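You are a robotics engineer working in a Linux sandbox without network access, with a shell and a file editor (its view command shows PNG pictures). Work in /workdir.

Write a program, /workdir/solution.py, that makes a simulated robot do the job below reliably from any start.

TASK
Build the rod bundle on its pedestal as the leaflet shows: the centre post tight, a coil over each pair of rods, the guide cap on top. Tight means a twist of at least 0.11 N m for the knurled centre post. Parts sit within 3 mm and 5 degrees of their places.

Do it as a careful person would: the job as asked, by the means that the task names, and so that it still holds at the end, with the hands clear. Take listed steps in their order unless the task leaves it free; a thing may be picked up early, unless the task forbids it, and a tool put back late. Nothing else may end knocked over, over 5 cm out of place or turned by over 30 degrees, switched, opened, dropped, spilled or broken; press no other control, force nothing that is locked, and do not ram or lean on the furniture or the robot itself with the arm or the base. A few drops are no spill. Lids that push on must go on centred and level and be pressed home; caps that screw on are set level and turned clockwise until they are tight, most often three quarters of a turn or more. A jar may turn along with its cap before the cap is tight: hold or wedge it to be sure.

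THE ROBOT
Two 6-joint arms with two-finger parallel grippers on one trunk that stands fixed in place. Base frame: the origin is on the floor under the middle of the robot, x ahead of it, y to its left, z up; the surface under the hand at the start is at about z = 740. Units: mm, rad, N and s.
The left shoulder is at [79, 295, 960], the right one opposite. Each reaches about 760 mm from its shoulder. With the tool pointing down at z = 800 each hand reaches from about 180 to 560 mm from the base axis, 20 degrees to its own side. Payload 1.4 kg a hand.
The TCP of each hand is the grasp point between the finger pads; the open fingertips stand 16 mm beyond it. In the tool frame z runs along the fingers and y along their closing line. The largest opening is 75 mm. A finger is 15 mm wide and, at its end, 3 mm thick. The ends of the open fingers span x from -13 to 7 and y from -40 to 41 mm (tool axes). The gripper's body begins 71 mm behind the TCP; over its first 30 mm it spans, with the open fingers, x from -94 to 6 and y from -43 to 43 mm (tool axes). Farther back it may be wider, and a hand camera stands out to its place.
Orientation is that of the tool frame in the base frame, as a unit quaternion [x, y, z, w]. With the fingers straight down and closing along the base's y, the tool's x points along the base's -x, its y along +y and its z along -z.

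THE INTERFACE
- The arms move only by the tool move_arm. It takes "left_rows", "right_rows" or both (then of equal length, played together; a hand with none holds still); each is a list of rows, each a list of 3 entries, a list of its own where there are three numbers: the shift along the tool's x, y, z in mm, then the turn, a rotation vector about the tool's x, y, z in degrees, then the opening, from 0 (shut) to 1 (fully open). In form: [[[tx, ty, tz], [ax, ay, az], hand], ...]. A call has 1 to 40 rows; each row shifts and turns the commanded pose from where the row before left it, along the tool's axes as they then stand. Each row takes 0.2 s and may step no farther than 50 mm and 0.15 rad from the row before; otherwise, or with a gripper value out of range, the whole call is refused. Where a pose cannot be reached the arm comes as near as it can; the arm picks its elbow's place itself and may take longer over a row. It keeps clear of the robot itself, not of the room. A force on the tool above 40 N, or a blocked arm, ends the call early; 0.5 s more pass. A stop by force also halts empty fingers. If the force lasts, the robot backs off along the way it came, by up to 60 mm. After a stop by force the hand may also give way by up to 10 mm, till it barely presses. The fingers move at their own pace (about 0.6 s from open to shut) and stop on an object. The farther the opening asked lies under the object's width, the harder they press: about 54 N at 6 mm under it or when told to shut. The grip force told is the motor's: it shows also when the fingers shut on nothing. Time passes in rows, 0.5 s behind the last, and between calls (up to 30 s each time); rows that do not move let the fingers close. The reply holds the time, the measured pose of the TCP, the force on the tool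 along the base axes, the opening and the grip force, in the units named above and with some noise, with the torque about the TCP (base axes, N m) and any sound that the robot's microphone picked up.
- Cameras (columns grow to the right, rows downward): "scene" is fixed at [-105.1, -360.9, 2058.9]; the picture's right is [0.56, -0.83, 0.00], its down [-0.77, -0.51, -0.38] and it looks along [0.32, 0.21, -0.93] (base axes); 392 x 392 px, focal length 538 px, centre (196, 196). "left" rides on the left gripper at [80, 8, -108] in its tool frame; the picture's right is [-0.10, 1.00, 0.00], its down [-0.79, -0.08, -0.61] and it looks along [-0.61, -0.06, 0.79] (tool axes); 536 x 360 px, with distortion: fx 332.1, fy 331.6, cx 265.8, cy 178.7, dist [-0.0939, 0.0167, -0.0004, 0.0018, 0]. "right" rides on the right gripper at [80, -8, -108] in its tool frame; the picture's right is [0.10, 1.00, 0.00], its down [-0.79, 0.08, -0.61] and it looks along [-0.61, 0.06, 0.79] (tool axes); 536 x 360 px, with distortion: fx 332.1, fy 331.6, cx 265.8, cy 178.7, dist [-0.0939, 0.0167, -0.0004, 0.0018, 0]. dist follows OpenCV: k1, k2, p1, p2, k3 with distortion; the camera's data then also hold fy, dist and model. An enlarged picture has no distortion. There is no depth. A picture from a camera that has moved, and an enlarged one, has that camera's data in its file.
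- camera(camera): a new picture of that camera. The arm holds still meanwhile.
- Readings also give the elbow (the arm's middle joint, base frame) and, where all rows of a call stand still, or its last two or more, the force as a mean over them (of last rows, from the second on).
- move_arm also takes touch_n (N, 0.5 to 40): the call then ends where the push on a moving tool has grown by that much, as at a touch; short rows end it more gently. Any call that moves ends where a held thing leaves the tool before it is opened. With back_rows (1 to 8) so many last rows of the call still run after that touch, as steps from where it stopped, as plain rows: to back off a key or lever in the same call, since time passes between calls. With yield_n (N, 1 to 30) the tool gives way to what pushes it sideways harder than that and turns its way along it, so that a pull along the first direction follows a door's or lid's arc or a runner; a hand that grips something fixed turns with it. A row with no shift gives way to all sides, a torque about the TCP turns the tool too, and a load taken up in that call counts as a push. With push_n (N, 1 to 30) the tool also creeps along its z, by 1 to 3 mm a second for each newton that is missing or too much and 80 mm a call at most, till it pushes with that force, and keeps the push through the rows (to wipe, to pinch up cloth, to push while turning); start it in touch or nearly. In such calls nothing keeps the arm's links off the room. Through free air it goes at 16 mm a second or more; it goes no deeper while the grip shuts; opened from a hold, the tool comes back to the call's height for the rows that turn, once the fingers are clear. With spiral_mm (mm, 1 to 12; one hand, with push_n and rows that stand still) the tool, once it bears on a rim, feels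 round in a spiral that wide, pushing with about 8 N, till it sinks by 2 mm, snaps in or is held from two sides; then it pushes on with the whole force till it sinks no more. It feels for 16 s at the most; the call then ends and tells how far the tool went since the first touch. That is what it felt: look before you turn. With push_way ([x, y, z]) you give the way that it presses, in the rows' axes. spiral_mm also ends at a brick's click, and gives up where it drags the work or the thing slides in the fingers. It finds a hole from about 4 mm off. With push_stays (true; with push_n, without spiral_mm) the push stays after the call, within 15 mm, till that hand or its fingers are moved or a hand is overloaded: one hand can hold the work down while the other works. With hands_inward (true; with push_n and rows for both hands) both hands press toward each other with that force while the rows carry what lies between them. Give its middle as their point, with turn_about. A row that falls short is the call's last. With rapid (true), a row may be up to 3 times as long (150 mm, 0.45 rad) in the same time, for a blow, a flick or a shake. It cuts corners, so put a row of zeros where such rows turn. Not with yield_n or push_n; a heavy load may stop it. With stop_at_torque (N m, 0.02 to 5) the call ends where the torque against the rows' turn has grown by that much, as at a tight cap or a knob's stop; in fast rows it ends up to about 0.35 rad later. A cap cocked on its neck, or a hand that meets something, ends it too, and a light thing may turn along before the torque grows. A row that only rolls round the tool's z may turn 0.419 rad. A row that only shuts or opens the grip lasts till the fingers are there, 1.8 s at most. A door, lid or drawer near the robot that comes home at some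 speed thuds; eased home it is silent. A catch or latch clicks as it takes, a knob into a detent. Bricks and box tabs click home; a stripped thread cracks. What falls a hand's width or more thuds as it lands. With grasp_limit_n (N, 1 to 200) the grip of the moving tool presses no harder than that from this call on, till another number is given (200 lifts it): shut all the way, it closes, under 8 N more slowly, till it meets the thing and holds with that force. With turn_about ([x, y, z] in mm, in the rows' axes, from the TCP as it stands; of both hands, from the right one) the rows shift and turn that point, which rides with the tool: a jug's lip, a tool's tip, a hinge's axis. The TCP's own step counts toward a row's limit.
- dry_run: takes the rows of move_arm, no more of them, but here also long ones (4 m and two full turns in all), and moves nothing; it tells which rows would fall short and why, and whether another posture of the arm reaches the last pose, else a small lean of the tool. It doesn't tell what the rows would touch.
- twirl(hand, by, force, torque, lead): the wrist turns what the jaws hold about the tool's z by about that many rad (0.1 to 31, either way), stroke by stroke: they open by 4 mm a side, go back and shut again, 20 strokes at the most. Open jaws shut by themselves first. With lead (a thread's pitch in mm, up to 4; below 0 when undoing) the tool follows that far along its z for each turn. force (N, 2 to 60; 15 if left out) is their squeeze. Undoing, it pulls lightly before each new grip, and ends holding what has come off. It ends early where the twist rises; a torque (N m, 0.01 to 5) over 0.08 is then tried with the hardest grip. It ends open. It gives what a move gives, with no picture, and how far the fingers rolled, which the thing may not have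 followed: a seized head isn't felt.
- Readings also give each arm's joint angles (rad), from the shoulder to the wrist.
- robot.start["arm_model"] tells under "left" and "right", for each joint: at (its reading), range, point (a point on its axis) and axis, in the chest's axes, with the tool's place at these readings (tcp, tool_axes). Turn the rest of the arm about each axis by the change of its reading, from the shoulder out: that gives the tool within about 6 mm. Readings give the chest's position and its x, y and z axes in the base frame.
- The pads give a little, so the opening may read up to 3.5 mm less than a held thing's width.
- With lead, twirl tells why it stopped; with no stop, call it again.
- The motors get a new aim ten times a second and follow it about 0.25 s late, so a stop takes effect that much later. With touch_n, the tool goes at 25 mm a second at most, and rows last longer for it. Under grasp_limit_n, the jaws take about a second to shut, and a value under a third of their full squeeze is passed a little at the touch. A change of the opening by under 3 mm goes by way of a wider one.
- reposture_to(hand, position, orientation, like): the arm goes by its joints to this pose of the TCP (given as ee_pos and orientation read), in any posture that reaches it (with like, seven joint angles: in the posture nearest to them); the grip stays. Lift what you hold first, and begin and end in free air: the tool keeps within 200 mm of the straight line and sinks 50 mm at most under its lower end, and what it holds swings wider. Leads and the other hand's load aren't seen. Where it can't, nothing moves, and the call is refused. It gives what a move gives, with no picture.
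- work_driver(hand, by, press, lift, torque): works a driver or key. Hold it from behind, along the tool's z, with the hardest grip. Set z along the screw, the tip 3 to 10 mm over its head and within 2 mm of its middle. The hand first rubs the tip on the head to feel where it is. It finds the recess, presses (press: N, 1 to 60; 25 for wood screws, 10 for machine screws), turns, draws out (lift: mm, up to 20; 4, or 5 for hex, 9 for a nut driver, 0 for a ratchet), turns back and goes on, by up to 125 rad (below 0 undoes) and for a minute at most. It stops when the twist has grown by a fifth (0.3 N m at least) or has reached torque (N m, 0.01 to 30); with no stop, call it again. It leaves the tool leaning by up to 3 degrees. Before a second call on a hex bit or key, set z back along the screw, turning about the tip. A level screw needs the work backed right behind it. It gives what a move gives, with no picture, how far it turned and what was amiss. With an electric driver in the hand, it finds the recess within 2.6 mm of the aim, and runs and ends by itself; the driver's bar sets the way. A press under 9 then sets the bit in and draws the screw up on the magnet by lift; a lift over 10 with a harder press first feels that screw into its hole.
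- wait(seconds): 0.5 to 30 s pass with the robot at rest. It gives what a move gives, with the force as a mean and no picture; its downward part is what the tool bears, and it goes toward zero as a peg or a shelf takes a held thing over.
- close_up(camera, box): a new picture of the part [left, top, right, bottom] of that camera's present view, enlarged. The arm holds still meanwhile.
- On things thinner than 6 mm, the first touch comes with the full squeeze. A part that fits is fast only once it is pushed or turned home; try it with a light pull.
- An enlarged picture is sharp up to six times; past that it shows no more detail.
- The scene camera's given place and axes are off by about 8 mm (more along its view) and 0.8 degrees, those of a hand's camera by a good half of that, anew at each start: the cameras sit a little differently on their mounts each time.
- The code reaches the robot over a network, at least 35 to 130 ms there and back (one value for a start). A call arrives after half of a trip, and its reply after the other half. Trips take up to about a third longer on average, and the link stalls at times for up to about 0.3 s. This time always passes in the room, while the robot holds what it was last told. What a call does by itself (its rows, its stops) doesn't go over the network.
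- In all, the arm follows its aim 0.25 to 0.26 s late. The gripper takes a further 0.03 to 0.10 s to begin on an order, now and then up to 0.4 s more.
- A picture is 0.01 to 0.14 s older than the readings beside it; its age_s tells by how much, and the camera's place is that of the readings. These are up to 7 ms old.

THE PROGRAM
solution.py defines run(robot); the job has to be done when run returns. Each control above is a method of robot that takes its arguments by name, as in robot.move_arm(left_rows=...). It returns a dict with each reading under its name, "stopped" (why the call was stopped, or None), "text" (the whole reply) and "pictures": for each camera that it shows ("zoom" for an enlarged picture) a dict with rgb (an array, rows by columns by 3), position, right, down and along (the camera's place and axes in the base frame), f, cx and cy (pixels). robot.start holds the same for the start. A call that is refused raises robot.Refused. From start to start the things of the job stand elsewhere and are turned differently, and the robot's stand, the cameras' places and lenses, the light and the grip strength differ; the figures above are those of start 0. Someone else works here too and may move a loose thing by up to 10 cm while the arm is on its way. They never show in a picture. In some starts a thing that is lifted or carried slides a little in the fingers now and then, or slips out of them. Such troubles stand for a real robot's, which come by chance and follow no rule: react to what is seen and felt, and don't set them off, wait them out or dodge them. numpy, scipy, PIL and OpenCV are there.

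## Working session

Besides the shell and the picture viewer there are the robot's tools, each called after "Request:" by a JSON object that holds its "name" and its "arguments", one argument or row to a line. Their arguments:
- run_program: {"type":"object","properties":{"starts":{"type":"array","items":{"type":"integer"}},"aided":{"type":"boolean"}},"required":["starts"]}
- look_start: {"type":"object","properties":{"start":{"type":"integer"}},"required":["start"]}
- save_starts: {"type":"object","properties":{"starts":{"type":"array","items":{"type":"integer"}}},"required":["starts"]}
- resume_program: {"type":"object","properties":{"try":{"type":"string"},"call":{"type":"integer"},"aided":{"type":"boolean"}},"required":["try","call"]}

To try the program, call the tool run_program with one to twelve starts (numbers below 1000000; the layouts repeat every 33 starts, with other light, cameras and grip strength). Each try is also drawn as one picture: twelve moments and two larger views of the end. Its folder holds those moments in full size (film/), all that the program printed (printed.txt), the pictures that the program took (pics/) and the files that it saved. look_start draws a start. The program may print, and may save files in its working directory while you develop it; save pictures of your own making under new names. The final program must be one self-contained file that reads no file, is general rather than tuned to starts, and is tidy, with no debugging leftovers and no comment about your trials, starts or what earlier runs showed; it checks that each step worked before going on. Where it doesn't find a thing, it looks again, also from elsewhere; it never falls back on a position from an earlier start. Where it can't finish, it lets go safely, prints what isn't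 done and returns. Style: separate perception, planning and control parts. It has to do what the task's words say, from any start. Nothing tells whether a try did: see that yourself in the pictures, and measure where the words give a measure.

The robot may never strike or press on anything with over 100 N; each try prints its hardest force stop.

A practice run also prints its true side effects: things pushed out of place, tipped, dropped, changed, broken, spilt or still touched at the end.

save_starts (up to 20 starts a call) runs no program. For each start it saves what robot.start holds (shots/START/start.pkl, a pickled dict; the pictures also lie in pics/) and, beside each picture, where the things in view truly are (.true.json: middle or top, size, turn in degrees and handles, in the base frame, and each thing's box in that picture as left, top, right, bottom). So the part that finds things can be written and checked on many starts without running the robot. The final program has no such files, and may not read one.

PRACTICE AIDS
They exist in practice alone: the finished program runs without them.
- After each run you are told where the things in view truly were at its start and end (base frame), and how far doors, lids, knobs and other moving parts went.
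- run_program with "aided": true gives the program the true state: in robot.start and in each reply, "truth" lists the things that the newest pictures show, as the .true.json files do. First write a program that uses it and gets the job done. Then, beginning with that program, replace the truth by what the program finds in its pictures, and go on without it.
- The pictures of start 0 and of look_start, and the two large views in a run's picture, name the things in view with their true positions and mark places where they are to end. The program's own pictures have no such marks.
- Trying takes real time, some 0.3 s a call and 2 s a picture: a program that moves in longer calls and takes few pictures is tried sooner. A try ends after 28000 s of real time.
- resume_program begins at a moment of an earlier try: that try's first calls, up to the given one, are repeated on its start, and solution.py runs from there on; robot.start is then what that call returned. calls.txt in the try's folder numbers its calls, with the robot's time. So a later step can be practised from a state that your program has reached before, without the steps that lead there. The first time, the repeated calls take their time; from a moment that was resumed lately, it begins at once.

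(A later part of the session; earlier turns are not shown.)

```bash
cd /workdir && cat src/f_planning.py | head -420
```

```text
# =====================================================================================
# Planning
# =====================================================================================
class Setback(Exception):
    """A step didn't go as planned; it may be tried again."""


class Scene:
    """What is known to be in the way."""

    SHELF = np.array([0.0, 0.0, 826.0]), np.array([165.0, 440.0, 36.0])  # the plate that the arms stand on
    MOUNT = (60.0, 300.0), 68.0, 1010.0  # the left arm's foot on it: place, radius, top
    FAR = 40.0  # greater gaps than this aren't told apart
    CELLS = np.stack(grid(np.arange(190, 720, 20.0), np.arange(-590, 591, 20.0), [TABLE_Z + 4]), -1)

    def __init__(self):
        self.things = []
        self.bounds = np.array([(-np.inf, -np.inf), (np.inf, np.inf)])
        self.spots = np.zeros((0, 4))
        self.gone = []  # things that weren't there at a closer look
        self.chances = np.ones(len(self.CELLS))  # how likely a missing part is to lie at each cell of the table

    def loose(self, shape):
        return [thing for thing in self.things if thing.shape is shape and not thing.fitted]

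    def fitted(self, shape):
        return [thing for thing in self.things if thing.shape is shape and thing.fitted]

    @property
    def bases(self):
        """The things whose poses are so well known that a camera's pose may be taken from them."""
        return [thing for thing in self.fitted(PEDESTAL) + self.fitted(COLLAR) if thing.score]

    def all_but(self, thing):
        return [other for other in self.things if other is not thing]

    def missing(self, shape):
        return shape.count - sum(thing.shape is shape for thing in self.things)

    def rods_in(self, rack):
        return [rod for rod in self.loose(ROD) if rack.shape is RACK and rack.distance(apply(rod.pose, 8 * UP)) < 0]

    def holder(self, part):
        """The rack for a rod that stands in it, else the part itself."""
        return next((rack for rack in self.loose(RACK) if part in self.rods_in(rack)), part)

    def places_taken(self, rack):
        feet = [apply(inverse(rack.pose), rod.pose[:3, 3]) for rod in self.rods_in(rack)]
        return RACK.PLACES[np.array([np.argmin(distance(RACK.PLACES, foot)) for foot in feet], int)]

    def move_rack(self, rack, seen):
        """Takes over a new fit of the rack; the rods in it go along."""
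        for rod, moved in zip(self.rods_in(rack), racked_rods(seen, self.places_taken(rack))):
            rod.pose, rod.cov, rod.inspected = moved.pose, moved.cov, True
        rack.pose, rack.cov = seen.pose, seen.cov

    def lose(self, thing):
        """It is no longer known where a thing lies, but it is likely to be near where it was."""
        self.things = self.all_but(thing)
        self.chances = 1 + 100 * np.exp(-(distance(self.CELLS[:, :2], thing.middle[:2]) / 110) ** 2)

    def forget(self, thing):
        """A close look has shown that a thing isn't there."""
        self.gone.append(thing)
        self.lose(thing)

    def distrust(self, thing):
        """A thing wasn't seen as expected.  It is to be inspected anew; the second time, it is forgotten."""
        for other in [thing, *self.rods_in(self.holder(thing))]:
            other.inspected = False
        if self.letdowns(thing):
            self.lose(thing)
        self.gone.append(replace(thing))

    def letdowns(self, thing):
        """How often a closer look has found no such thing at this place."""
        return sum(old.shape is thing.shape and distance(old.middle, thing.middle) < 20 for old in self.gone)

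    def is_covered(self, part):
        """Whether a part lies so far under the pedestal's plate that it can't be lifted."""
        P = apply(inverse(self.fitted(PEDESTAL)[0].pose), part.shape.spheres(part.pose)[:, :3])
        return P[:, 2].max() < 0 and np.hypot(P[:, 0], P[:, 1]).min() < PEDESTAL.RADIUS - 8

    def floors(self, shape=None, point=None):
        """Heights of what a thing may lie on: the table or a board, and the tops of what stands near a point."""
        floors = [TABLE_Z + 4]
        for thing in self.things if shape else ():
            if distance(point[:2], thing.pose[:2, 3]) < thing.shape.size / 2 and thing.shape is not shape:
                if thing.shape in (PEDESTAL, RACK, COLLAR):
                    floors.append(thing.pose[2, 3])
                elif thing.shape is ROD and shape is CAP:
                    floors.append(thing.top[2])
        return sorted({2.0 * round(floor / 2) for floor in floors})

    def on_table(self, P):
        return np.all((P[..., :2] > self.bounds[0] + (5, 50)) & (P[..., :2] < np.minimum(self.bounds[1] - 20, 850)), -1)

    def body_distance(self, P):
        """Distance to the room that the robot keeps free around itself."""
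        (x, y), radius, top = self.MOUNT
        feet = joined_distance(np.hypot(P[:, 0] - x, abs(P[:, 1]) - y) - radius, P[:, 2] - top)
        return np.minimum(box_distance(P, *self.SHELF) - 8, feet)

    def gap_to_things(self, spheres, ignore=()):
        """The least gap to anything but the table, for each set of spheres (..., n, 4).  Its sides count as walls."""
        centres, radii = spheres.reshape(-1, 4)[:, :3], spheres[..., 3].ravel()
        low, high = np.array(centres.T - radii, order="C"), np.array(centres.T + radii, order="C")
        gaps = np.minimum(np.minimum(self.bounds[1, 1] - high[1], low[1] - self.bounds[0, 1]), self.FAR)
        solids = [(apply(thing.pose, thing.shape.corners), thing.distance)
                  for thing in self.things if thing not in ignore]
        for corners, gap in solids + [(box_corners(self.SHELF[0], self.SHELF[1] + (8, 8, 150)), self.body_distance)]:
            near = np.flatnonzero(low[2] < corners[:, 2].max() + self.FAR)
            for axis in (1, 0):
                near = near[(low[axis, near] < corners[:, axis].max() + self.FAR)
                            & (high[axis, near] > corners[:, axis].min() - self.FAR)]
            if len(near):
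                gaps[near] = np.minimum(gaps[near], gap(centres[near]) - radii[near])
        return gaps.reshape(spheres.shape[:-1]).min(-1)

    def gaps_at(self, P, ignore=()):
        """The same for each of some points."""
        return self.gap_to_things(np.concatenate([P, 0 * P[..., :1]], -1)[..., None, :], ignore)

    def sight_gaps(self, eyes, P, ignore=()):
        """How near the line of sight from each eye to each point passes by things."""
        P = np.array(P)[:, None]
        return self.gaps_at(P + unit(eyes[:, None, None] - P) * np.arange(20, 130, 6)[:, None], ignore).min(-1)

    def singled_out(self, view, part):
        """The view, with the fitted things that could be taken for a part counted as hidden."""
        alike = [other for other in self.fitted(part.shape) if other is not part]
        return view.without([piece for other in alike for piece in other.pieces()], 1) if alike else view

    def unhidden(self, view, target=None):
        """The view, with the things that may stand in front of a target, or of the table, counted as hidden."""
        reach, height = (distance(view.eye, target.middle), target.middle[2]) if target else (np.inf, TABLE_Z)
        return view.without([piece for thing in self.things if thing is not target
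                             for piece in thing.pieces()
                             if distance(view.eye, piece).min() < reach and piece[:, 2].max() > height + 1
                             and apply(inverse(view.camera), piece)[:, 2].min() > 20])


def gap_to_table(spheres):
    """The big spheres also keep over the flat things that lie on the table."""
    radii = spheres[..., 3]
    return (spheres[..., 2] - TABLE_Z - radii - np.where(radii > 10, 15, 0)).min(-1)


def carried(T, spheres):
    """Spheres (n, 4) at each of the poses T."""
    centres = apply(T, spheres[:, :3])
    return np.concatenate([centres, np.broadcast_to(spheres[:, 3:], centres.shape[:-1] + (1,))], -1)


def hand_spheres(arm, q, opening, load=None):
    """Spheres for the hand, the forearm and a load (a thing in the tool's frame) at joint angles q."""
    spheres = arm.gripper.spheres(opening)
    if load is not None:
        spheres = np.vstack([spheres, load.shape.spheres(load.pose)])
    return np.concatenate([carried(arm.kinematics.tool(q), spheres), arm_spheres(arm.kinematics, q)], -2)


def hand_clearance(scene, arm, q, opening=0.0):
    """The room that a hand has on its way.  It keeps well over the table, where things may have been moved."""
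    spheres = hand_spheres(arm, q, max(opening, arm.opening, arm.width), arm.held)
    return np.minimum(scene.gap_to_things(spheres), 0.3 * gap_to_table(spheres))


def height_to_clear(scene, arm, opening):
    """How far a hand has to rise to be free of things, also while its fingers go to another opening."""
    heights = np.arange(0, 131, 10.0)
    q = arm.kinematics.joints(rise(heights) @ arm.tool)
    gaps = np.min([scene.gap_to_things(hand_spheres(arm, q, wide, arm.held))
                   for wide in np.linspace(arm.width, opening, 5)], axis=0)
    in_reach = np.cumprod((arm.kinematics.margin(q) > 0.03) | (heights == 0))
    return heights[np.argmax(np.where(in_reach, np.minimum(gaps, 3), -np.inf))]


def joint_line(kinematics, a, b, step, angle=0.13):
    """Joint angles from a to b, so dense that the tool shifts by at most step and turns by at most angle."""
    tools = kinematics.ideal_tool(np.linspace(a, b, 9))
    moves = untwist(inverse(tools[:-1]) @ tools[1:])
    need = 8 * max(distance(moves[:, :3], 0).max() / step, distance(moves[:, 3:], 0).max() / angle)
    return np.linspace(a, b, int(need) + 2)[1:]


def elbow_line(a, b):
    """Joint angles from a to b, the denser the straighter the elbow: if that is quick there, the hand strays far."""
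    return np.linspace(a, b, int(abs(1 / a[2] - 1 / b[2]) / 0.1) + 2)[1:]


def tool_line(kinematics, a, b, step):
    """Joint angles that take the tool straight from pose a to pose b."""
    move = untwist(inverse(a) @ b)
    count = int(max(np.linalg.norm(move[:3]) / step, np.linalg.norm(move[3:]) / 0.1)) + 1
    return kinematics.joints(a @ twist(np.outer(np.arange(1, count + 1) / count, move)))


def plan_route(scene, arm, goal, wanted=18.0):
    """Corners of a free route in joint space.  At each end it may go up, or first sideways and then up."""
    kinematics = arm.kinematics

    def gaps(q):
        return hand_clearance(scene, arm, q)

    def exits(q, floor):
        """Ways out of one end, as (length, joint angles along the way)."""
        tool, found = kinematics.tool(q), []
        for aside in np.vstack([np.zeros(3), circle(65, (0, 0, 0), 8)]):
            moved = shift(aside) @ tool
            path = np.vstack([q, tool_line(kinematics, tool, moved, 9),
                              tool_line(kinematics, moved, rise(199.0) @ moved, 12.5)])
            good = np.cumprod((kinematics.margin(path) > min(0.03, kinematics.margin(q))) & (gaps(path) > floor)).sum()
            for up in (0, 2, 4, 6, 9, 12, 16):
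                if len(path) - 16 + up <= good:
                    found.append((1.5 * np.linalg.norm(aside) + 12.5 * up, path[:len(path) - 16 + up]))
        return found or [(0.0, q[None])]

    ends = [min(wanted, gap) for gap in gaps(np.array([arm.joints, goal]))]

    def shortfall(a, b, step):
        path = joint_line(kinematics, a, b, step, step / 120)
        places = kinematics.tool(path)[:, :3, 3]
        need = np.min([gap - 1.5 + 0.15 * distance(places, kinematics.tool(q)[:3, 3])
                       for gap, q in zip(ends, (arm.joints, goal))], axis=0)
        return (np.minimum(need, wanted) - gaps(path)).max()

    if shortfall(arm.joints, goal, 10) <= 0:
        return [goal[None]]
    outs, ins = exits(arm.joints, ends[0] - 2.5), exits(goal, ends[1] - 2.5)
    pairs = sorted(((a + b, out, into) for a, out in outs for b, into in ins), key=lambda pair: pair[0])
    best = (np.inf, None)
    for via in ([], [arm.raised((arm.joints[0] + goal[0]) / 2)]):
        for _, out, into in pairs[:40] + pairs[40::max(1, len(pairs) // 80)]:
            corners = [out[-1], *via, into[-1]]
            if max(shortfall(a, b, 35) for a, b in zip(corners, corners[1:])) < best[0]:
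                lack = max(shortfall(a, b, 10) for a, b in zip(corners, corners[1:]))
                best = min(best, (lack, [out, *[q[None] for q in via], into[-1:], into[::-1]]), key=lambda b: b[0])
                if lack <= 0:
                    return best[1]
    if best[0] > wanted - 6:
        raise Setback("no free route")
    return best[1]


def paced(scene, arm, path):
    """A path with shorter steps where it comes near things, as the arm strays from it at speed."""
    gaps = scene.gap_to_things(hand_spheres(arm, np.array(path), max(arm.opening, arm.width), arm.held))
    steps = np.interp([gaps[i:i + 3].min() for i in range(len(path) - 1)], (10, 28), (16, 50))
    return np.vstack([joint_line(arm.kinematics, a, b, step, step / 300) for a, b, step in zip(path, path[1:], steps)])


def viewpoints(scene, arm, point, ranges, gap=25.0):
    """Joint angles from which the hand's camera sees a point past the fingers, and the ways it then looks."""
    kinematics = arm.kinematics
    heading = np.arctan2(*(point - kinematics.base)[1::-1])
    yaw, pitch, across, up, reach = grid(np.arange(-75, 76, 25), np.arange(-30, 41, 14), (-0.25, 0, 0.25),
                                         (-0.12, -0.3), ranges)
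    hands = hand_down(heading + yaw * DEG, pitch * DEG)
    seen = apply(arm.mount, unit(np.c_[across, up, 1 + 0 * up]) * reach[:, None])
    tools = pose(hands[:, :3, :3], point - np.einsum("nij,nj->ni", hands[:, :3, :3], seen))
    q = kinematics.joints(tools)
    good = np.flatnonzero(kinematics.margin(q) > 0.12)
    eyes = (tools[good] @ arm.mount)[:, :3, 3]
    sight = np.linspace(eyes, point, 16, axis=1)[:, :-3]
    open_view = scene.gaps_at(sight, [thing for thing in scene.things if thing.shape is not LEAFLET]).min(1) > 5
    good, eyes = good[open_view], eyes[open_view]
    free = np.concatenate([hand_clearance(scene, arm, part, Gripper.FULL) > gap for part in np.array_split(q[good], 8)])
    return q[good[free]], unit(point - eyes[free])


def spread_out(q, count):
    """So many of these joint angles, as unlike as can be, in the order of the wrist's roll."""
    if not len(q):
        return q
    scaled = q / (q.std(0) + 0.1)
    chosen = [int(np.argmax(distance(scaled, scaled.mean(0))))]
    while len(chosen) < min(count, len(q)):
        chosen.append(int(np.argmax(distance(scaled[:, None], scaled[chosen]).min(1))))
    return q[sorted(chosen, key=lambda i: q[i, 5])]


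LIFT = 45.0    # the hand comes down on a part from this height, and lifts it as far
HOVER = 22.0   # the gap under a part when it is lined up with its seat
RELEASE = 6.0  # how much wider than a part the fingers open to let it go
STROKE_STEP = 7  # degrees between the poses of a stroke
RELAY = 3.0    # the cost of setting a part down on its way
RUN_UP = 7.0   # how far before a part the fingers come down to push it
DRAW = 90.0    # how far a rod is drawn out from under something


@dataclass(eq=False)
class Seat:
    """Where a part is to go: a place in the frame of a base, or of the world where there is no base."""

    shape: Shape
    base: Thing
    place: np.ndarray
    entry: float = 0.0   # how far above the place the part first meets what it goes into or onto
    drops: tuple = (0,)  # how far it may be left to slide home by itself
    rods: tuple = ()     # the rods that it slides over
    part: Thing = None

    @property
    def pose(self):
        return self.place if self.base is None else self.base.pose @ self.place

    @property
    def mouth(self):
        """Where the middle of the part's underside is when it first meets the seat."""
        return apply(self.pose, self.shape.foot + UP * self.entry)

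    def height(self, part):
        """How far the underside of a part is above where it is to be."""
        return (apply(part.pose, self.shape.foot) - apply(self.pose, self.shape.foot))[2]

    def depth(self, part):
        """How far a part has gone in."""
        return self.entry - self.height(part)

    @property
    def inside(self):
        """The depth at which a part has found the seat.  On the table, it only has to come down."""
        return 5.0 if self.entry else -3.0

    @property
    def offset(self):
        """How far the part lies aside, along the seat's axes."""
        return apply(inverse(self.pose), self.part.pose[:3, 3]) * (1, 1, 0)

    @property
    def skew(self):
        """How far the part is turned about the upright."""
        return untwist(inverse(self.pose) @ self.part.pose)[5]

    @property
    def measured(self):
        """Whether the part has been seen in the seat, and sharply enough to tell how it sits."""
        return self.part.score > 0 and (self.shape is not COIL or self.part.cov[5, 5] < (0.75 * DEG) ** 2)

    def doubt(self):
        """Forgets how the part was seen to sit."""
        self.part.pose = self.pose if self.shape.limits else self.part.pose
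        self.part.cov, self.part.score = spread(self.pose, *self.shape.play, self.pose), 0.0

    def clear_height(self, drop):
        """How far above its place at the seat the hand goes when it has let go."""
        return max(self.entry + HOVER + 3, drop + LIFT)


def plan_seats(scene, arms, shape):
    """The seats for the parts of one kind, in the order in which they are best filled."""
    pedestal, socket = scene.fitted(PEDESTAL)[0], rise(PEDESTAL.SOCKET_HEIGHT + COLLAR.DISC)
    if shape is COLLAR:
        return [Seat(COLLAR, pedestal, socket, COLLAR.FOOT)]
    collar, rods = scene.fitted(COLLAR)[0], scene.fitted(ROD)
    if shape is POST:
        return [Seat(POST, collar, rise(COLLAR.HUB + POST.THREAD), COLLAR.STUD - COLLAR.HUB - POST.THREAD)]
    if shape is ROD:
        stock = np.mean([rod.middle for rod in scene.loose(ROD) or [collar]], axis=0)
        shoulder = min((arm.kinematics.base for arm in arms), key=lambda base: distance(base, stock))
        seats = [Seat(ROD, collar, shift(hole - UP * COLLAR.DEPTH), COLLAR.DEPTH, (0, 8)) for hole in HOLES]
        return sorted(seats, key=lambda seat: -distance(seat.pose[:3, 3], shoulder))
    # The collar has some play in its socket, so the loose parts go by the middle of that play.
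    square = inverse(collar.pose) @ pedestal.pose @ socket
    tips, top = ROD.LENGTH - COLLAR.DEPTH, COLLAR.HUB + POST.LENGTH
    if shape is CAP:
        return [Seat(CAP, collar, square @ rise(top + CAP.DISC), tips - top, rods=rods)]
    seats = [Seat(COIL, collar, square @ Q @ shift((PAIR_RADIUS, 0, COIL.HALF)), tips, range(0, 73, 8))
             for Q in QUARTERS]
    for seat in seats:
        seat.rods = sorted(rods, key=lambda rod: distance(rod.middle, seat.pose[:3, 3]))[:2]
    return sorted(seats, key=lambda seat: seat.pose[:3, 3] @ (-1, 0.3, 0))


@dataclass
class Grasp:
    cost: float
    arm: "Arm"
    frame: np.ndarray  # of the tool, in the part's frame
    width: float
    opening: float


def working_costs(scene, arm, tools, heights, opening, part=None):
    """What it costs to work at each tool pose and straight above it; infinite without reach or room."""
    _, first, same = np.unique(np.rint(tools[:, :3] * (300, 300, 300, 3)).reshape(-1, 12) + 0.0, axis=0,
                               return_index=True, return_inverse=True)
    tools, costs = tools[first], np.full(len(first), np.inf)
    q = arm.kinematics.joints(rise(heights)[:, None] @ tools)
    margin = arm.kinematics.margin(q).min(0)
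    good = np.flatnonzero((margin > 0.07) & (tools[:, 2, 2] < 0.1))
    spheres = hand_spheres(arm, q[:, good], opening)
    room, tight = scene.gap_to_things(spheres, [part]).min(0), gap_to_table(spheres).min(0)
    if part is not None:
        tight = np.minimum(tight, (part.distance(spheres[..., :3]) - spheres[..., 3]).min((0, 2)))
    lean = angle_between(tools[good, :3, 2], -UP)
    cost = (0.22 / margin[good]) ** 2 + 10 / np.maximum(room, 0.1) + 2 / np.maximum(tight, 0.1) + (lean / 0.8) ** 2
    costs[good] = np.where((room > 1.2) & (tight > 0.8), cost + arm.reluctance(q[-1, good]), np.inf)
    return costs[same.ravel()]


def sight_costs(scene, arm, tools, point, part=None):
    """What it costs that the camera, at each tool pose, sees a point badly or not at all."""
    cameras = tools @ arm.mount
    seen = apply(inverse(cameras), [point])[:, 0]
    gaps = scene.sight_gaps(cameras[:, :3, 3], [point], [part])[:, 0]
    upward = -seen[:, 1] / seen[:, 2]
    return np.interp(upward, (0.25, 0.43, 0.47, 0.51, 0.55), (0, 0.8, 2, 5, 20)) + 0.4 * np.clip(6 - gaps, 0, 8)


def seating_costs(scene, arm, seat, frames, width):
    """Costs for each way to hold a part, each like turn of its seat, and each drop."""
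    tools = (seat.pose @ seat.shape.alike @ frames[:, None]).reshape(-1, 4, 4)
    costs = np.stack([working_costs(scene, arm, tools, np.array([drop, seat.clear_height(drop)]), width + RELEASE)
                      + (drop / 30) ** 2 for drop in seat.drops], -1)
    good = np.isfinite(costs).any(1)
    lever = distance(apply(tools[good], [-np.array(Kinematics.TCP)])[:, 0, :2], seat.mouth[:2])
```

```bash
cd /workdir && cat src/f_planning.py | tail -n +421; cat src/g_control.py
```

```text
    costs[good] += (sight_costs(scene, arm, rise(seat.entry) @ tools[good], seat.mouth) + (lever / 60) ** 2)[:, None]
    return costs.reshape(len(frames), len(seat.shape.alike), -1)


def all_grasps(arms, shape):
    return [Grasp(grip.cost, arm, frame, grip.width, Gripper.FULL)
            for arm in arms for grip in shape.grips for frame in grip.frames()]


def batches(grasps):
    """Grasps in groups of the same arm and width, each with its frames."""
    for arm, width in {(grasp.arm, grasp.width): None for grasp in grasps}:
        batch = [grasp for grasp in grasps if grasp.arm is arm and grasp.width == width]
        yield arm, width, batch, np.array([grasp.frame for grasp in batch])


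def that_take(scene, grasps, part):
    """Those of the grasps that can take a part as it lies, with the cost of that added."""
    found = []
    for arm, width, batch, frames in batches([] if scene.is_covered(part) else grasps):
        openings = np.minimum(width + np.array([24, 16, 10]), Gripper.FULL)
        costs = np.array([working_costs(scene, arm, part.pose @ frames, np.array([0, 20, LIFT]), opening, part)
                          + 12 / (opening - width) for opening in openings])
        found += [replace(grasp, cost=grasp.cost + cost.min(), opening=openings[np.argmin(cost)])
                  for grasp, cost in zip(batch, costs.T) if np.isfinite(cost.min())]
    return found


def that_seat(scene, grasps, seat):
    """Those of the grasps that can bring a part to a seat, with the cost of that added."""
    found = []
    for arm, width, batch, frames in batches(grasps):
        costs = seating_costs(scene, arm, seat, frames, width).min((1, 2))
        found += [replace(grasp, cost=grasp.cost + cost) for grasp, cost in zip(batch, costs) if np.isfinite(cost)]
    return found


def cheapest(grasps):
    return min(grasps, key=lambda grasp: grasp.cost, default=Grasp(np.inf, None, None, 0, 0))


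def plan_hover(grasp, part):
    """Joint angles from which the hand comes down on a part: over all of it, if that is within reach."""
    goal, kinematics = part.pose @ grasp.frame, grasp.arm.kinematics
    over = apply(part.pose, part.shape.corners)[:, 2].max() + 18 - apply(goal, PAD)[2]
    q = kinematics.joints(rise(np.linspace(max(over, LIFT), LIFT, 4)) @ goal)
    return q[np.argmax(kinematics.margin(q) > 0.05)]


def plan_seating(scene, arm, seat):
    """The held part, described in that like turn which suits the seat best; the drop; and their cost."""
    costs = seating_costs(scene, arm, seat, inverse(arm.held.pose)[None], arm.width)[0]
    best, drop = np.unravel_index(np.argmin(costs), costs.shape)
    alike = seat.shape.alike[best]
    both = np.kron(np.eye(2), alike[:3, :3])
    held = replace(arm.held, pose=arm.held.pose @ inverse(alike), cov=both @ arm.held.cov @ both.T)
    return held, seat.drops[drop], costs.min()


def free_spots(scene, shape, near):
    """Bare places on the table with room for a part, the nearest to a point first."""
    spots = scene.spots[scene.spots[:, 3] > shape.size / 2 + 12, :3]
    spots = spots[scene.gap_to_things(np.c_[spots, 0 * spots[:, 0] + shape.size / 2][:, None]) > 20]
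    chosen = []
    for spot in spots[np.argsort(distance(spots, near))]:
        if len(chosen) < 14 and all(distance(spot, other) > 55 for other in chosen):
            chosen.append(spot)
    return chosen


def resting_seats(scene, shape, near):
    """Where a part may be set down upright, to be taken anew."""
    if shape is ROD:
        return [Seat(ROD, rack, shift(place - UP * RACK.DEPTH), RACK.DEPTH) for rack in scene.loose(RACK)
                for place in RACK.PLACES
                if all(distance(rod.pose[:3, 3], apply(rack.pose, place)) > 25 for rod in scene.loose(ROD))]
    return [Seat(shape, None, shift(spot - shape.foot) @ turned) for spot in free_spots(scene, shape, near)
            for turned in resting(range(0, 180, 30) if shape is COIL else (0,))]


def plan_laying_down(scene, arm, onward=()):
    """A pose of the tool at which the held part, however it sits in the fingers, just touches a bare spot.

    If it can be, the part then lies so that one of the onward grasps can take it."""
    shape = arm.held.shape
    yaw, pitch = grid(range(-150, 181, 30), range(-40, 81, 5))
    hands = hand_down(yaw * DEG, pitch * DEG)
    parts = apply(hands, np.vstack(arm.held.pieces()))
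    heights = parts.mean(1)[:, 2] - parts[..., 2].min(1)
    spots = free_spots(scene, shape, (arm.tool[:3, 3] + (280, 0, TABLE_Z)) / 2)[:8]
    if not spots:
        raise Setback("there is no bare spot on the table")
    tools = np.vstack([shift(spot - np.c_[parts.mean(1)[:, :2], parts[..., 2].min(1)]) @ hands for spot in spots])
    costs = np.tile(heights - heights.min(), len(spots))
    low = costs < 25
    costs[low] += working_costs(scene, arm, tools[low], np.array([0, LIFT]), arm.width + RELEASE)
    costs[~low] = np.inf
    best = [i for i in np.argsort(costs)[:40] if costs[i] < costs.min() + 8]
    if not best:
        raise Setback(f"the {shape.name} can't be laid down")
    after = [min(cheapest(that_take(scene, onward, Thing(shape, tools[i] @ arm.held.pose))).cost, 60) for i in best]
    return tools[best[np.argmin(costs[best] + after)]]


def plan_delivery(scene, grasps, onward, seat):
    """The best of the grasps for a seat, and the seat to go to with it: that one or a resting place.

    Onward are all the grasps that could bring a part to the seat."""
    best = cheapest(that_seat(scene, grasps, seat)), seat
    least = cheapest(onward).cost
    if best[0].cost > cheapest(grasps).cost + least + RELAY + 5:
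        onward = [grasp for grasp in onward if grasp.cost < least + 4]
        rests = [(cheapest(that_take(scene, onward, Thing(seat.shape, rest.pose))).cost + RELAY, rest)
                 for rest in resting_seats(scene, seat.shape, seat.pose[:3, 3] * (0.8, 0.5, 1))]
        for cost, rest in sorted(rests, key=lambda entry: entry[0]):
            if cost + cheapest(grasps).cost + 2 < best[0].cost:
                first = cheapest(that_seat(scene, grasps, rest))
                if first.cost + cost < best[0].cost:
                    best = replace(first, cost=first.cost + cost), rest
    return best


def plan_fetch(scene, arms, parts, seat):
    """Which of the parts to take for a seat, and how.  The last resort is a grasp to move a part to a better spot."""
    grasps = all_grasps(arms, seat.shape)
    onward = that_seat(scene, grasps, seat)
    least = cheapest(onward).cost
    options = [(cheapest(that_take(scene, onward, part)), part) for part in parts]
    for part in parts:
        if min(grasp.cost for grasp, _ in options) > least + RELAY + 8:
            possible = that_take(scene, grasps, part)
            options.append((plan_delivery(scene, possible, onward, seat)[0], part))
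            options.append((replace(cheapest(possible), cost=cheapest(possible).cost + 100), part))
    return min(options, key=lambda option: option[0].cost)


@dataclass
class Push:
    cost: float = np.inf
    arm: "Arm" = None
    touch: np.ndarray = None  # the pose of the tool where the fingers meet the part
    way: np.ndarray = None
    length: float = 0.0
    opening: float = 0.0      # open fingers pass the part instead, then shut on it and draw it back

    def pose(self, along):
        return shift(along * self.way) @ self.touch


def plan_push(scene, arms, part, point, way, length):
    """The best way for shut fingers to push a part so far, along a level line through a point of it."""
    yaw, pitch, lean = grid(np.arange(0, 360, 20), np.arange(-45, 76, 15), np.arange(-45, 46, 15))
    hands = shift(point) @ hand_down(yaw * DEG, pitch * DEG) @ turn("x", lean * DEG) @ shift(-TIP)
    pushes = [Push()]
    for arm in arms:
        tools = shift(-way * (part.shape.size + 20)) @ hands[arm.kinematics.margin(arm.kinematics.joints(hands)) > 0]
        fingers = arm.gripper.spheres(0.0)
        fingers = fingers[fingers[:, 2] > -15]
        for _ in range(12 if len(tools) else 0):
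            centres = apply(tools, fingers[:, :3])
            gaps = part.distance(centres) - fingers[:, 3]
            tools = shift(np.outer(gaps.min(1), way)) @ tools
        if len(tools):
            contacts = centres[np.arange(len(tools)), gaps.argmin(1)]
            costs = (np.linalg.norm(np.cross(contacts - point, way), axis=1) / 2.5) ** 2 + 10 * abs(gaps.min(1))
            costs += working_costs(scene, arm, shift(-RUN_UP * way) @ tools, np.array([0, 20, LIFT]), 0.0, part)
            costs += sight_costs(scene, arm, rise(20.0) @ shift(-RUN_UP * way) @ tools, part.middle, part)
            for along in np.linspace(0, length, 2 + int(length / 20))[1:]:
                good = np.flatnonzero(costs < 60)
                q = arm.kinematics.joints(shift(along * way) @ tools[good])
                free = scene.gap_to_things(hand_spheres(arm, q, 0.0), [part]) > 1
                costs[good] += np.where(free & (arm.kinematics.margin(q) > 0.05), 0, 60)
            if costs.min() < 60:
                pushes.append(Push(costs.min(), arm, tools[np.argmin(costs)], way, length))
    return min(pushes, key=lambda push: push.cost)


def plan_correction(scene, arms, seat, extra):
    """The push that a coil or the cap needs to sit well, if any.  A coil can't be pushed outward."""
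    (farthest, most), part, offset = seat.shape.limits, seat.part, seat.offset
    if seat.shape is COIL:
        if abs(seat.skew) > most:
            end = apply(part.pose, (COIL.OUTER, -np.sign(seat.skew) * PAIR_HALF, 11 - COIL.HALF))
            return plan_push(scene, arms, part, end, -seat.pose[:3, 0], 22 * abs(seat.skew) + extra)
        point, back = apply(part.pose, (3, 0, 11 - COIL.HALF)), -np.maximum(offset, (0, -np.inf, 0))
    else:
        point, back = apply(part.pose, -UP * CAP.DISC / 2), -offset
    if np.linalg.norm(offset) > farthest and np.linalg.norm(back) > 1:
        return plan_push(scene, arms, part, point, seat.pose[:3, :3] @ unit(back), np.linalg.norm(back) + extra)
    return None


def plan_pulls(scene, arm, rod):
    """Ways for the fingers to slide along the table over an end of a lying rod, and to draw it out."""
    opening, length = 2 * ROD.RADIUS + 10, 20.0
    yaw, pitch, overlap = grid((-15, 0, 15, 165, 180, 195), np.arange(-50, 51, 10), (3, 6, 12, 25))
    fingers = arm.gripper.spheres(opening)
    for end in (rod.pose[:3, 3], apply(rod.pose, UP * (ROD.TAPER + 2))):
        way = unit((rod.middle - end) * (1, 1, 0))
        hands = hand_down(np.arctan2(way[1], way[0]) + yaw * DEG, pitch * DEG)
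        tools = shift(end + np.outer(overlap, way)) @ hands @ shift(-TIP)
        tools = rise(1.5 - gap_to_table(carried(tools, fingers[fingers[:, 2] > 0]))) @ tools
        costs = 20 / overlap + np.mean([working_costs(scene, arm, shift(-back * way) @ tools, heights, opening, rod)
                                        for back, heights in ((0, np.zeros(1)), (12, np.zeros(1)),
                                                              (length + RUN_UP, np.array([0, 20, LIFT])),
                                                              (DRAW, np.array([0, LIFT])))], axis=0)
        if np.isfinite(costs.min()):
            yield Push(costs.min(), arm, shift(-length * way) @ tools[np.argmin(costs)], way, length, opening)


def plan_freeing(scene, arms, part):
    """A push or a pull that takes a part away from what hems it in.  A rod may first be pushed along itself."""
    spheres, options = part.shape.spheres(part.pose), []
    for way in circle(1, (0, 0, 0), 12):
        gaps = scene.gap_to_things(carried(shift(np.outer(np.arange(0, 61, 4), way)), spheres + (0, 0, 3, 0)), [part])
        reach = min(distance(part.middle + 60 * way, arm.kinematics.base) for arm in arms)
        if gaps.min() > min(gaps[0], 0) - 2.5:
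            options.append((3 * (gaps[0] - gaps.min()) - gaps[-1] + max(reach - 480, 0) / 5, way, 60.0))
    options, pushes = sorted(options, key=lambda option: option[0])[:6], [Push()]
    if part.shape is ROD and part.middle[2] < TABLE_Z + 8:
        pushes += [replace(pull, cost=pull.cost - 40) for arm in arms for pull in plan_pulls(scene, arm, part)]
        options += [(60 - length, sign * unit(part.pose[:3, 2] * (1, 1, 0)), length)
                    for sign in (1, -1) for length in (14.0, 20.0, 30.0)]
    for cost, way, length in options:
        push = plan_push(scene, arms, part, np.r_[part.middle[:2], max(part.middle[2], TABLE_Z + 6)], way, length)
        pushes.append(replace(push, cost=push.cost + cost))
    return min(pushes, key=lambda push: push.cost)


def side_view(scene, arm, thing, point, unlike, slant=0.7, ranges=(190, 240, 320)):
    """Joint angles for an open look at a point of a thing, from other sides than the given ways of looking."""
    q, ways = viewpoints(scene, arm, point, ranges)
    if not len(q):
        raise Setback("no place to look from")
    eyes = (arm.kinematics.tool(q) @ arm.mount)[:, :3, 3]
    axis = np.linspace(2 * thing.middle - thing.top, thing.top, 5)
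    hidden = scene.sight_gaps(eyes, axis, [thing, *scene.rods_in(thing)]) < 2
    costs = (sum(8 * np.maximum(0.7 - angle_between(ways, way), 0) for way in unlike) + distance(eyes, point) / 80
             + 6 * hidden.mean(1) + 4 * abs(angle_between(ways, -UP) - slant) + 0.5 * distance(q, arm.joints)
             + arm.reluctance(q))
    return q[np.argmin(costs)]


def plan_search(scene, arms):
    """The arm and the joint angles that show most of where a missing part may lie, and how well they show each cell."""
    cells = scene.CELLS
    chances = scene.chances * scene.on_table(cells) * (scene.gaps_at(cells) > 0)
    likeliest = cells[np.argmax(np.exp(-(distance(cells[:, None], cells) / 100) ** 2) @ chances)]
    options = []
    for arm in arms:
        for point in (likeliest, 0.7 * likeliest + 0.3 * cells.mean(0)):
            for joints in spread_out(viewpoints(scene, arm, point, (280, 360))[0], 25):
                view = scene.unhidden(arm.reseat(arm.first_view, joints))
                clear = (view.shows(cells) * np.interp(distance(cells, view.eye), (330, 600), (1, 0))
                         * np.interp(angle_between(view.eye - cells, UP), (0.6, 1.2), (1, 0)))
                gain = clear @ chances * np.exp(-0.08 * (distance(joints, arm.joints) + arm.reluctance(joints)))
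                options.append((gain, arm, joints, np.maximum(clear, 0.4 * (distance(cells, likeliest) < 100))))
    if not options:
        raise Setback("no place to look from")
    return max(options, key=lambda option: option[0])[1:]


def plan_look(scene, arms, parts, point, unlike):
    """The arm and the joint angles that show most of some fitted parts and of what they stand on."""
    options = [(np.inf, None, None)]
    for rank, arm in enumerate(arms):
        view, (q, _) = arm.reseat(arm.first_view, arm.joints), viewpoints(scene, arm, point, (190, 240, 300))
        for joints in spread_out(q, 40):
            view.camera = arm.kinematics.tool(joints) @ arm.mount
            counts = np.array([len(visible_edges(scene.singled_out(view, thing).among(scene.all_but(thing)),
                                                 thing.shape, thing.pose)) for thing in parts + scene.bases])
            gain = np.sqrt(counts[:len(parts)].clip(0, 80)).mean() + min(counts[len(parts):].sum(), 150) / 35
            cost = (rank + 0.4 * distance(joints, arm.joints) + distance(view.eye, point) / 100 + arm.reluctance(joints)
                    + sum(6 * max(0.5 - angle_between(point - view.eye, way), 0) for way in unlike))
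            options.append((cost - gain, arm, joints))
    _, arm, joints = min(options, key=lambda option: option[0])
    if arm is None:
        raise Setback("no place to look from")
    return arm, joints


def plan_stroke(scene, arms, post):
    """The longest clockwise turn that a hand can give the post: the arm, and its tool's poses in order."""
    strokes = []
    for arm in arms:
        for pitch in range(0, 41, 10):
            tools = post.pose @ replace(POST.grips[0], spins=range(360, -360, -STROKE_STEP), pitches=(pitch,)).frames()
            good = working_costs(scene, arm, tools, np.array([0, LIFT]), POST.LOOSE, post) < 7
            ends = np.flatnonzero(np.diff(np.r_[0, good, 0]))
            strokes += [(b - a - pitch / 5, arm, tools[a:b]) for a, b in zip(ends[::2], ends[1::2]) if b - a > 5]
    if not strokes:
        raise Setback("no hand can turn the post")
    return max(strokes, key=lambda stroke: stroke[0])[1:]


# =====================================================================================
# Control
# =====================================================================================
class Stopped(Setback):
    """The robot ended a move early."""


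class Arm:
    """One arm with its hand and camera.  Poses are the true ones, as far as the calibration knows them."""

    FRICTION = np.array([0.15, 0.45, 0.2, 0.25, 0.2, 0.15]) * DEG  # how far each motor trails its command
    BACKLASH = np.array([0.15, 0.03, 0.0, 0.02, 0.06, 0.07]) * DEG  # how far each link trails its motor
    STIFFNESS = np.array([80, 80, 80, 10, 10, 10]) * 1000.0         # N mm per rad

    def __init__(self, robot, side):
        self.robot, self.side = robot, side
        self.kinematics = Kinematics(side)
        self.motors, self.slack, self.lead, self.brace = None, np.zeros(6), np.zeros(6), np.zeros(6)
        self.read(robot.start)
        self.wanted = self.goal = self.joints
        self.shunned = []  # postures in which the present step has had a setback
        self.first_view = View(robot.start["pictures"][side], None)
        self.given_mount = inverse(self.kinematics.ideal_tool(self.motors)) @ camera_pose(robot.start["pictures"][side])
        self.mount = self.given_mount
        self.gripper = Gripper(self.mount[:3, 3])
        self.opening = self.width
        self.palette = self.held = None
        self.gripped = 0.0  # the opening at which the held thing was taken
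        self.bearing = 0.0  # the weight that hangs in the hand

    # ---- readings
    def read(self, reply):
        angles = np.delete(reply[self.side + "_joint angles"], 2)
        self.read_motors(pose(self.kinematics.ideal_tool(angles)[:3, :3], reply[self.side + "_ee_pos"]))
        self.width = reply[self.side + "_grip_width"]
        self.moment = np.array(reply[self.side + "_moment"])

    def read_motors(self, reading):
        motors = self.kinematics.ideal_joints(reading)
        if self.motors is not None:
            self.slack = np.clip(self.slack + self.motors - motors, -self.BACKLASH, self.BACKLASH)
        self.motors = motors

    @property
    def joints(self):
        return self.motors + self.slack

    @property
    def tool(self):
        return self.kinematics.tool(self.joints)

    @property
    def load(self):
        """The held thing in the world's frame."""
        return replace(self.held, pose=self.tool @ self.held.pose)

    @property
    def holds(self):
        """Whether the fingers still have what they took."""
        return self.held is not None and self.width > 0.6 * self.gripped

    def reluctance(self, q):
        """The cost of going back to where things went wrong."""
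        return sum(6 * np.exp(-(distance(q, old) / 0.35) ** 2) for old in self.shunned)

    def raised(self, swing, yaw=0.0, pitch=15 * DEG, radius=260.0, height=290.0):
        """Joint angles for the hand high over the table; swing and yaw count toward the other arm."""
        kinematics = self.kinematics
        place = kinematics.base * (1, 1, 0) + (radius, 0, TABLE_Z + height)
        q = kinematics.ideal_joints(shift(place) @ hand_down(kinematics.sign * yaw, pitch))
        return q + np.eye(6)[0] * swing

    # ---- pictures
    def look(self, point=None, mm=None):
        """A picture of the whole view, or of so many mm around a point, with the hand masked out."""
        focal, size = self.first_view.focal, np.array(self.first_view.hidden.shape[::-1])
        box = np.r_[0, 0, size]
        if point is not None:
            local = apply(inverse(self.tool @ self.mount), point)
            flat = local[:2] / max(local[2], 1)
            centre = flat * (1 - 0.08 * min(flat @ flat, 1)) * focal + self.first_view.centre
            half = np.clip(mm * focal / max(local[2], 1) / size[1], 1 / 6, 1) * size / 2
            centre = np.clip(centre, half, size - half)
            box = np.r_[centre - half, centre + half]
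        picture = self.robot.close_up(camera=self.side, box=[int(round(b)) for b in box])["pictures"]["zoom"]
        self.read_motors(camera_pose(picture) @ inverse(self.given_mount))
        return self.reseat(View(picture, None), self.joints)

    def reseat(self, view, joints):
        """A view of this hand's camera, placed by the present calibration."""
        view, tool = copy(view), self.kinematics.tool(joints)
        view.camera, view.hidden = tool @ self.mount, 0 * view.hidden
        return view.without([apply(tool, piece) for piece in self.gripper.pieces(self.width)])

    # ---- moves
    def anchor(self):
        """Takes up what the arm is off its aim, so that the next move is reckoned from where it is."""
        self.wanted = self.joints

    def send(self, rows, may_stop=False, **options):
        for first in range(0, len(rows), 40):
            try:
                reply = self.robot.move_arm(**{self.side + "_rows": rows[first:first + 40]}, **options)
            except self.robot.Refused as refusal:
                raise Setback(f"a move was refused: {refusal}")
            self.read(reply)
            if reply["stopped"] or "short by" in reply["text"]:
                self.wanted, self.lead = self.joints, np.zeros(6)
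                if may_stop:
                    return reply
                raise Stopped(reply["stopped"] or "a pose was out of reach")
        return reply

    def sag(self, q):
        """How far the soft joints give under the weight in the hand."""
        if not self.bearing:
            return np.zeros(6)
        heights = apply(self.kinematics.ideal_tool(q + 1e-4 * np.eye(7, 6)), [self.held.middle])[:, 0, 2]
        return self.bearing * (heights[:6] - heights[6]) / 1e-4 / self.STIFFNESS

    def rows(self, path, rest=0, pace=1):
        """Rows for a path of joint angles.  Each joint is led by what friction, backlash and load hold it back."""
        commands = [self.wanted + self.lead + self.brace]
        for q in path:
            most = self.FRICTION + self.BACKLASH
            self.lead = np.clip(self.lead + 2 * (q - self.wanted), -most, most)
            self.wanted, self.brace = q, self.sag(q)
            command = q + self.lead + self.brace
            for step in joint_line(self.kinematics, commands[-1], command, 48 * pace, 0.145 * pace):
                commands.extend(elbow_line(commands[-1], step))
        tools = self.kinematics.ideal_tool(np.array(commands + commands[-1:] * rest))
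        return [[move[:3].tolist(), (move[3:] / DEG).tolist(), float(np.clip(self.opening / Gripper.FULL, 0, 1))]
                for move in untwist(inverse(tools[:-1]) @ tools[1:])]

    def follow(self, path, rest=0, **options):
        return self.send(self.rows(path, rest, 3 if options.get("rapid") else 1), **options)

    def travel(self, scene, goal, opening=None):
        """Goes to joint angles by a free route.  The fingers may take another opening once they have room."""
        self.goal = goal
        self.anchor()
        height = height_to_clear(scene, self, self.width if opening is None else opening)
        if height:
            self.straight(rise(height) @ self.tool)
            self.anchor()
        self.opening = self.opening if opening is None else opening
        path = [self.wanted]
        for leg in plan_route(scene, self, goal):
            for q in leg[::-1][::2][::-1]:
                path.extend(joint_line(self.kinematics, path[-1], q, 44 if self.held is None else 36, 0.14))
            path.append(path[-1])
        try:
            self.follow(paced(scene, self, path))
            note("arrived", len(path) - 1, len(paced(scene, self, path)), self.tool[:3, 3] - self.kinematics.tool(goal)[:3, 3])
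        except Stopped:
            reached = int(np.argmin(distance(path, self.joints)))
            self.follow(path[max(reached - 4, 0):max(reached, 1)][::-1], may_stop=True)
            raise

    def straight(self, goal, step=10.0, **options):
        """Moves the tool in a straight line from where it was last sent."""
        return self.follow(tool_line(self.kinematics, self.kinematics.tool(self.wanted), goal, step), **options)

    def settle(self, goal, tolerance=1.0, point=(0, 0, 0), tries=4):
        """Corrects until a point of the tool's frame is so near its place at the goal."""
        for _ in range(tries):
            if distance(apply(self.tool, point), apply(goal, point)) < tolerance:
                return
            self.anchor()
            self.straight(goal, 4.0)

    def peck(self, aim):
        """Brings the held thing down from a little above a pose of the tool, and presses it down lightly."""
        depth, force = self.held.shape.peck
        start, above = self.kinematics.tool(self.wanted), rise(12.0) @ aim
        corners = [start, above, rise(-depth) @ aim]
        if start[2, 3] < above[2, 3] - 3:
            corners.insert(1, rise(above[2, 3] - start[2, 3]) @ start)
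        self.bearing = self.held.shape.weight
        rows = self.rows(np.vstack([tool_line(self.kinematics, a, b, 4.1 if b is corners[-1] else 8.1)
                                    for a, b in zip(corners, corners[1:])]))
        self.bearing -= force
        self.send(rows + self.rows([self.wanted]))

    def relax(self):
        """Stops pressing on, or bearing, what the hand touches."""
        self.bearing = 0.0
        self.follow([self.joints])

    def set_opening(self, opening, **options):
        self.opening = float(opening)
        self.follow([], rest=1, **options)
```

```bash
cd /workdir && rm -rf src_old11 && cp -r src src_old11 && cat dev/sub.py && cat dev/q21.py && cat dev/m2.py dev/m6.py dev/hooks.py
```

```text
def sub(p,*pairs):
    s=open(p).read()
    for a,b in pairs:
        assert s.count(a)==1,(p,a,s.count(a))
        s=s.replace(a,b)
    open(p,'w').write(s)
def between(p,a,b,new):
    s=open(p).read(); i=s.index(a); j=s.index(b,i) if b else len(s)
    open(p,'w').write(s[:i]+new+s[j:])
exec(open('/workdir/dev/world.py').read())
def note(*a): pass
def desc(g):
    z=g.frame[:3,2]; return f'{g.arm.side[0]}p{np.arctan2(np.hypot(z[0],z[1]),-z[2])/DEG*(1 if g.frame[2,0]<=0 else -1):.0f}h{apply(g.frame,PAD)[2]:.0f}'
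def carry(job,seat):
    sc,arms=job.scene,job.arms; out=''
    for _ in range(4):
        g,part=plan_fetch(sc,arms,sc.loose(seat.shape),seat)
        if g.arm is None: return out+' NONE'
        sc.things.remove(part); arm=g.arm; arm.held=Thing(seat.shape,inverse(g.frame),np.eye(6)); arm.width=g.width
        onward=that_seat(sc,all_grasps(arms,seat.shape),seat)
        way,goal=plan_delivery(sc,[Grasp(0.,arm,g.frame,g.width,g.width)],onward,seat)
        if way.arm is None: arm.held=None; return out+' '+desc(g)+'LAY'
        held,drop,c=plan_seating(sc,arm,goal); arm.held=None
        s=apply(inverse(rise(goal.entry)@goal.pose@inverse(held.pose)@arm.mount),goal.mouth)
        out+=f' {desc(g)}'+(f'd{drop}' if drop else '')+f'={g.cost:.0f}/{c:.0f}({-s[1]/s[2]:.2f})'
        t=Thing(seat.shape,goal.pose,fitted=goal is seat); sc.things.append(t)
        if goal is seat: seat.part=t; return out
        out+='>'
    return out+' LOOP'
shapes=[globals()[s] for s in sys.argv[1].split(',')]
for n in map(int,sys.argv[2:]) if sys.argv[2:] else range(33):
    job=world(n); sc=job.scene; T0=time.time(); line=f'{n} {job.pedestal.pose[:2,3]}:'
    x,y=grid(np.arange(180,700,10),np.arange(-600,600,10)); C=np.c_[x,y,0*x+TABLE_Z]
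    sc.spots=np.c_[C,np.minimum(x-170,80)]
    for sh in (COLLAR,POST,ROD,COIL,CAP):
        for seat in plan_seats(sc,job.arms,sh):
            if sh in shapes:
                line+=carry(job,seat)
            if seat.part is None:
                if sc.missing(sh)<=0: sc.things.remove(sc.loose(sh)[0])
                sc.things.append(Thing(sh,seat.pose,fitted=True))
            if sh is POST: sc.fitted(POST)[0].pose=sc.fitted(COLLAR)[0].pose@rise(20.)
    print(line,f'{time.time()-T0:.0f}s',flush=True)
def run(robot):
    t0=time.time(); robot,job=begin(robot)
    try:
        job.persist(job.prepare); checkpoint(job)
        for t in job.scene.things:
            if t.shape is not ROD: note('stock',t)
        rest(job)
    except Exception: traceback.print_exc(file=sys.stdout)
    finish(robot,t0)
def run(robot):
    t0=time.time(); robot,job=begin(robot,'/workdir/runs/033_start63/job_239.pkl')
    try:
        rest(job)
    except Exception: traceback.print_exc(file=sys.stdout)
    finish(robot,t0)

# ---------------- development only
import pickle, time, traceback, sys, io, zlib, base64
np.set_printoptions(precision=2,suppress=True,linewidth=200)
class Tap:
    def __init__(s,robot): s.robot=robot; s.Refused=robot.Refused; s.start=robot.start; s.n=0; s.log=[]; s.truth={}; s.t=0; s.see(robot.start)
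    def see(s,r):
        s.t=r.get('t',s.t)
        if 'truth' in r: s.last_truth=r['truth']
    def __getattr__(s,name):
        if name.startswith('_') or name in('last_truth',): raise AttributeError(name)
        def call(**kw):
            s.n+=1; t=time.time(); r=getattr(s.robot,name)(**kw); s.see(r); SPENT[name]=SPENT.get(name,0)+round(time.time()-t,2)
            r['real']=time.time()-t; s.log.append((name,kw,r))
            if r.get('stopped') or 'short' in r.get('text','') or (name!='close_up' and set(kw)-{'left_rows','right_rows'} and VERBOSE): print(f'   [{s.n}] {name}',{k:v for k,v in kw.items() if 'rows' not in k},'STOP:',r.get('stopped'),'|',' / '.join(l for l in r['text'].split('\n') if not l.startswith(('left_','right_','chest','t:')))[:400])
            return r
        return call
VERBOSE=False; SPENT={}
NOTES=[]
class _P(pickle.Pickler):
    def persistent_id(s,o):
        if isinstance(o,Tap): return 'robot'
        for n in('PEDESTAL','RACK','LEAFLET','COLLAR','POST','ROD','COIL','CAP'):
            if o is globals()[n]: return n
        if isinstance(o,type) and globals().get(o.__name__) is o and o.__module__==Job.__module__: return o.__name__
    def reducer_override(s,o):
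        if not isinstance(o,type) and type(o).__module__==Job.__module__ and hasattr(o,'__dict__') and not callable(o):
            d=o.__dict__
            if isinstance(o,View): d=dict(d,image=d['image'].astype(np.float16))
            return (object.__new__,(type(o),),d)
        return NotImplemented
def dumps(o):
    f=io.BytesIO(); _P(f).dump(o); return f.getvalue()
def loads(b,robot=None):
    class U(pickle.Unpickler):
        def persistent_load(s,p): return robot if p=='robot' else globals()[p]
    return U(io.BytesIO(b)).load()
def _fix(s,d):
    s.__dict__.update(d); s.image=s.image.astype(np.float32)
View.__setstate__=_fix
View.__copy__=lambda s:(lambda o:(o.__dict__.update(s.__dict__),o)[1])(object.__new__(View))
def save(name,o): open(name,'wb').write(dumps(o))
_MEM=[None]
_read=Arm.read
def _reading(s,r): _read(s,r); s.force=np.array(r[s.side+'_wrist_force'])
Arm.read=_reading
def remember(x=None):
    if x is not None: _MEM[0]=x
    return _MEM[0]
def note(tag,*a):
    if tag=='before': return
    out=[]
    for x in a:
        if isinstance(x,View): NOTES.append((tag,ROBOT.n,x,next((y for y in a if isinstance(y,Thing)),None),[y for y in a if isinstance(y,tuple)]))
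        elif isinstance(x,tuple): pass
        elif isinstance(x,Thing): out.append(f'{x.shape.name} {x.middle.round(1)} tilt {x.tilt/DEG:.1f} sc {x.score:.2f}/{x.found}')
        elif isinstance(x,Grasp):
            z=x.frame[:3,2]; out.append(f'{x.arm.side} cost {x.cost:.1f} w {x.width:.0f}/{x.opening:.0f} pitch {np.arctan2(np.hypot(z[0],z[1]),-z[2])/DEG*(1 if x.frame[2,0]<=0 else -1):.0f} h {apply(x.frame,PAD)[2]:.0f}')
        elif isinstance(x,np.ndarray) and x.shape==(6,): out.append(str(np.r_[x[:3],x[3:]/DEG].round(1)))
        elif isinstance(x,np.ndarray): out.append(str(x.round(1)))
        elif isinstance(x,float): out.append(f'{x:.2f}')
        else: out.append(str(x))
    print(f'[{ROBOT.n} {ROBOT.t:.0f}s] {tag}:',' '.join(out))
def finish(robot,t0):
    save('notes.pkl',NOTES); pickle.dump((robot.start,[(n,k,{a:b for a,b in r.items() if a!='pictures'}) for n,k,r in robot.log]),open('log.pkl','wb'))
    print('real',round(time.time()-t0),'sim',robot.t,'calls',robot.n,{k:round(v) for k,v in SPENT.items()})
def begin(robot,resume=None):
    global ROBOT
    ROBOT=robot=Tap(robot)
    if resume:
        robot.n,job=loads(open(resume,'rb').read(),robot)
        return robot,job
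    return robot,Job(robot)
def checkpoint(job): save(f'job_{ROBOT.n}.pkl',(ROBOT.n,job)); print('checkpoint',ROBOT.n)
def rest(job,shapes=None):
    for shape in shapes or (COLLAR,POST,ROD,COIL,CAP):
        if shape not in job.seats: job.seats[shape]=plan_seats(job.scene,job.arms,shape)
        for seat in job.seats[shape]:
            if seat.part is None:
                job.persist(job.screw_on if shape is POST else job.fit,seat); checkpoint(job)
    job.persist(job.look_over)
    job.persist(job.leave)
    print('BUILT')
def inject(drops):
    """drops: {(shape name, number of the carry): share of the way}"""
    travel,take,count,todo=Arm.travel,Job.take,{},[]
    def taking(job,grasp,part):
        take(job,grasp,part); k=count[part.shape.name]=count.get(part.shape.name,0)+1
        todo[:]=[drops[part.shape.name,k]] if (part.shape.name,k) in drops else []
    def dropping(arm,scene,goal,opening=None):
        if todo and arm.held is not None:
            f=todo.pop()
            T=arm.kinematics.tool(arm.joints+(goal-arm.joints)*f); top=max(T[2,3],arm.tool[2,3],arm.kinematics.tool(goal)[2,3]+(25 if 0.4<f<1 else 0))
            if f>0: travel(arm,scene,arm.kinematics.joints(rise(top-T[2,3])@T))
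            arm.set_opening(arm.width+8); arm.set_opening(0); note('DROPPED',f,arm.load)
            raise Stopped('dropped on purpose')
        travel(arm,scene,goal,opening)
    Arm.travel,Job.take=dropping,taking
```

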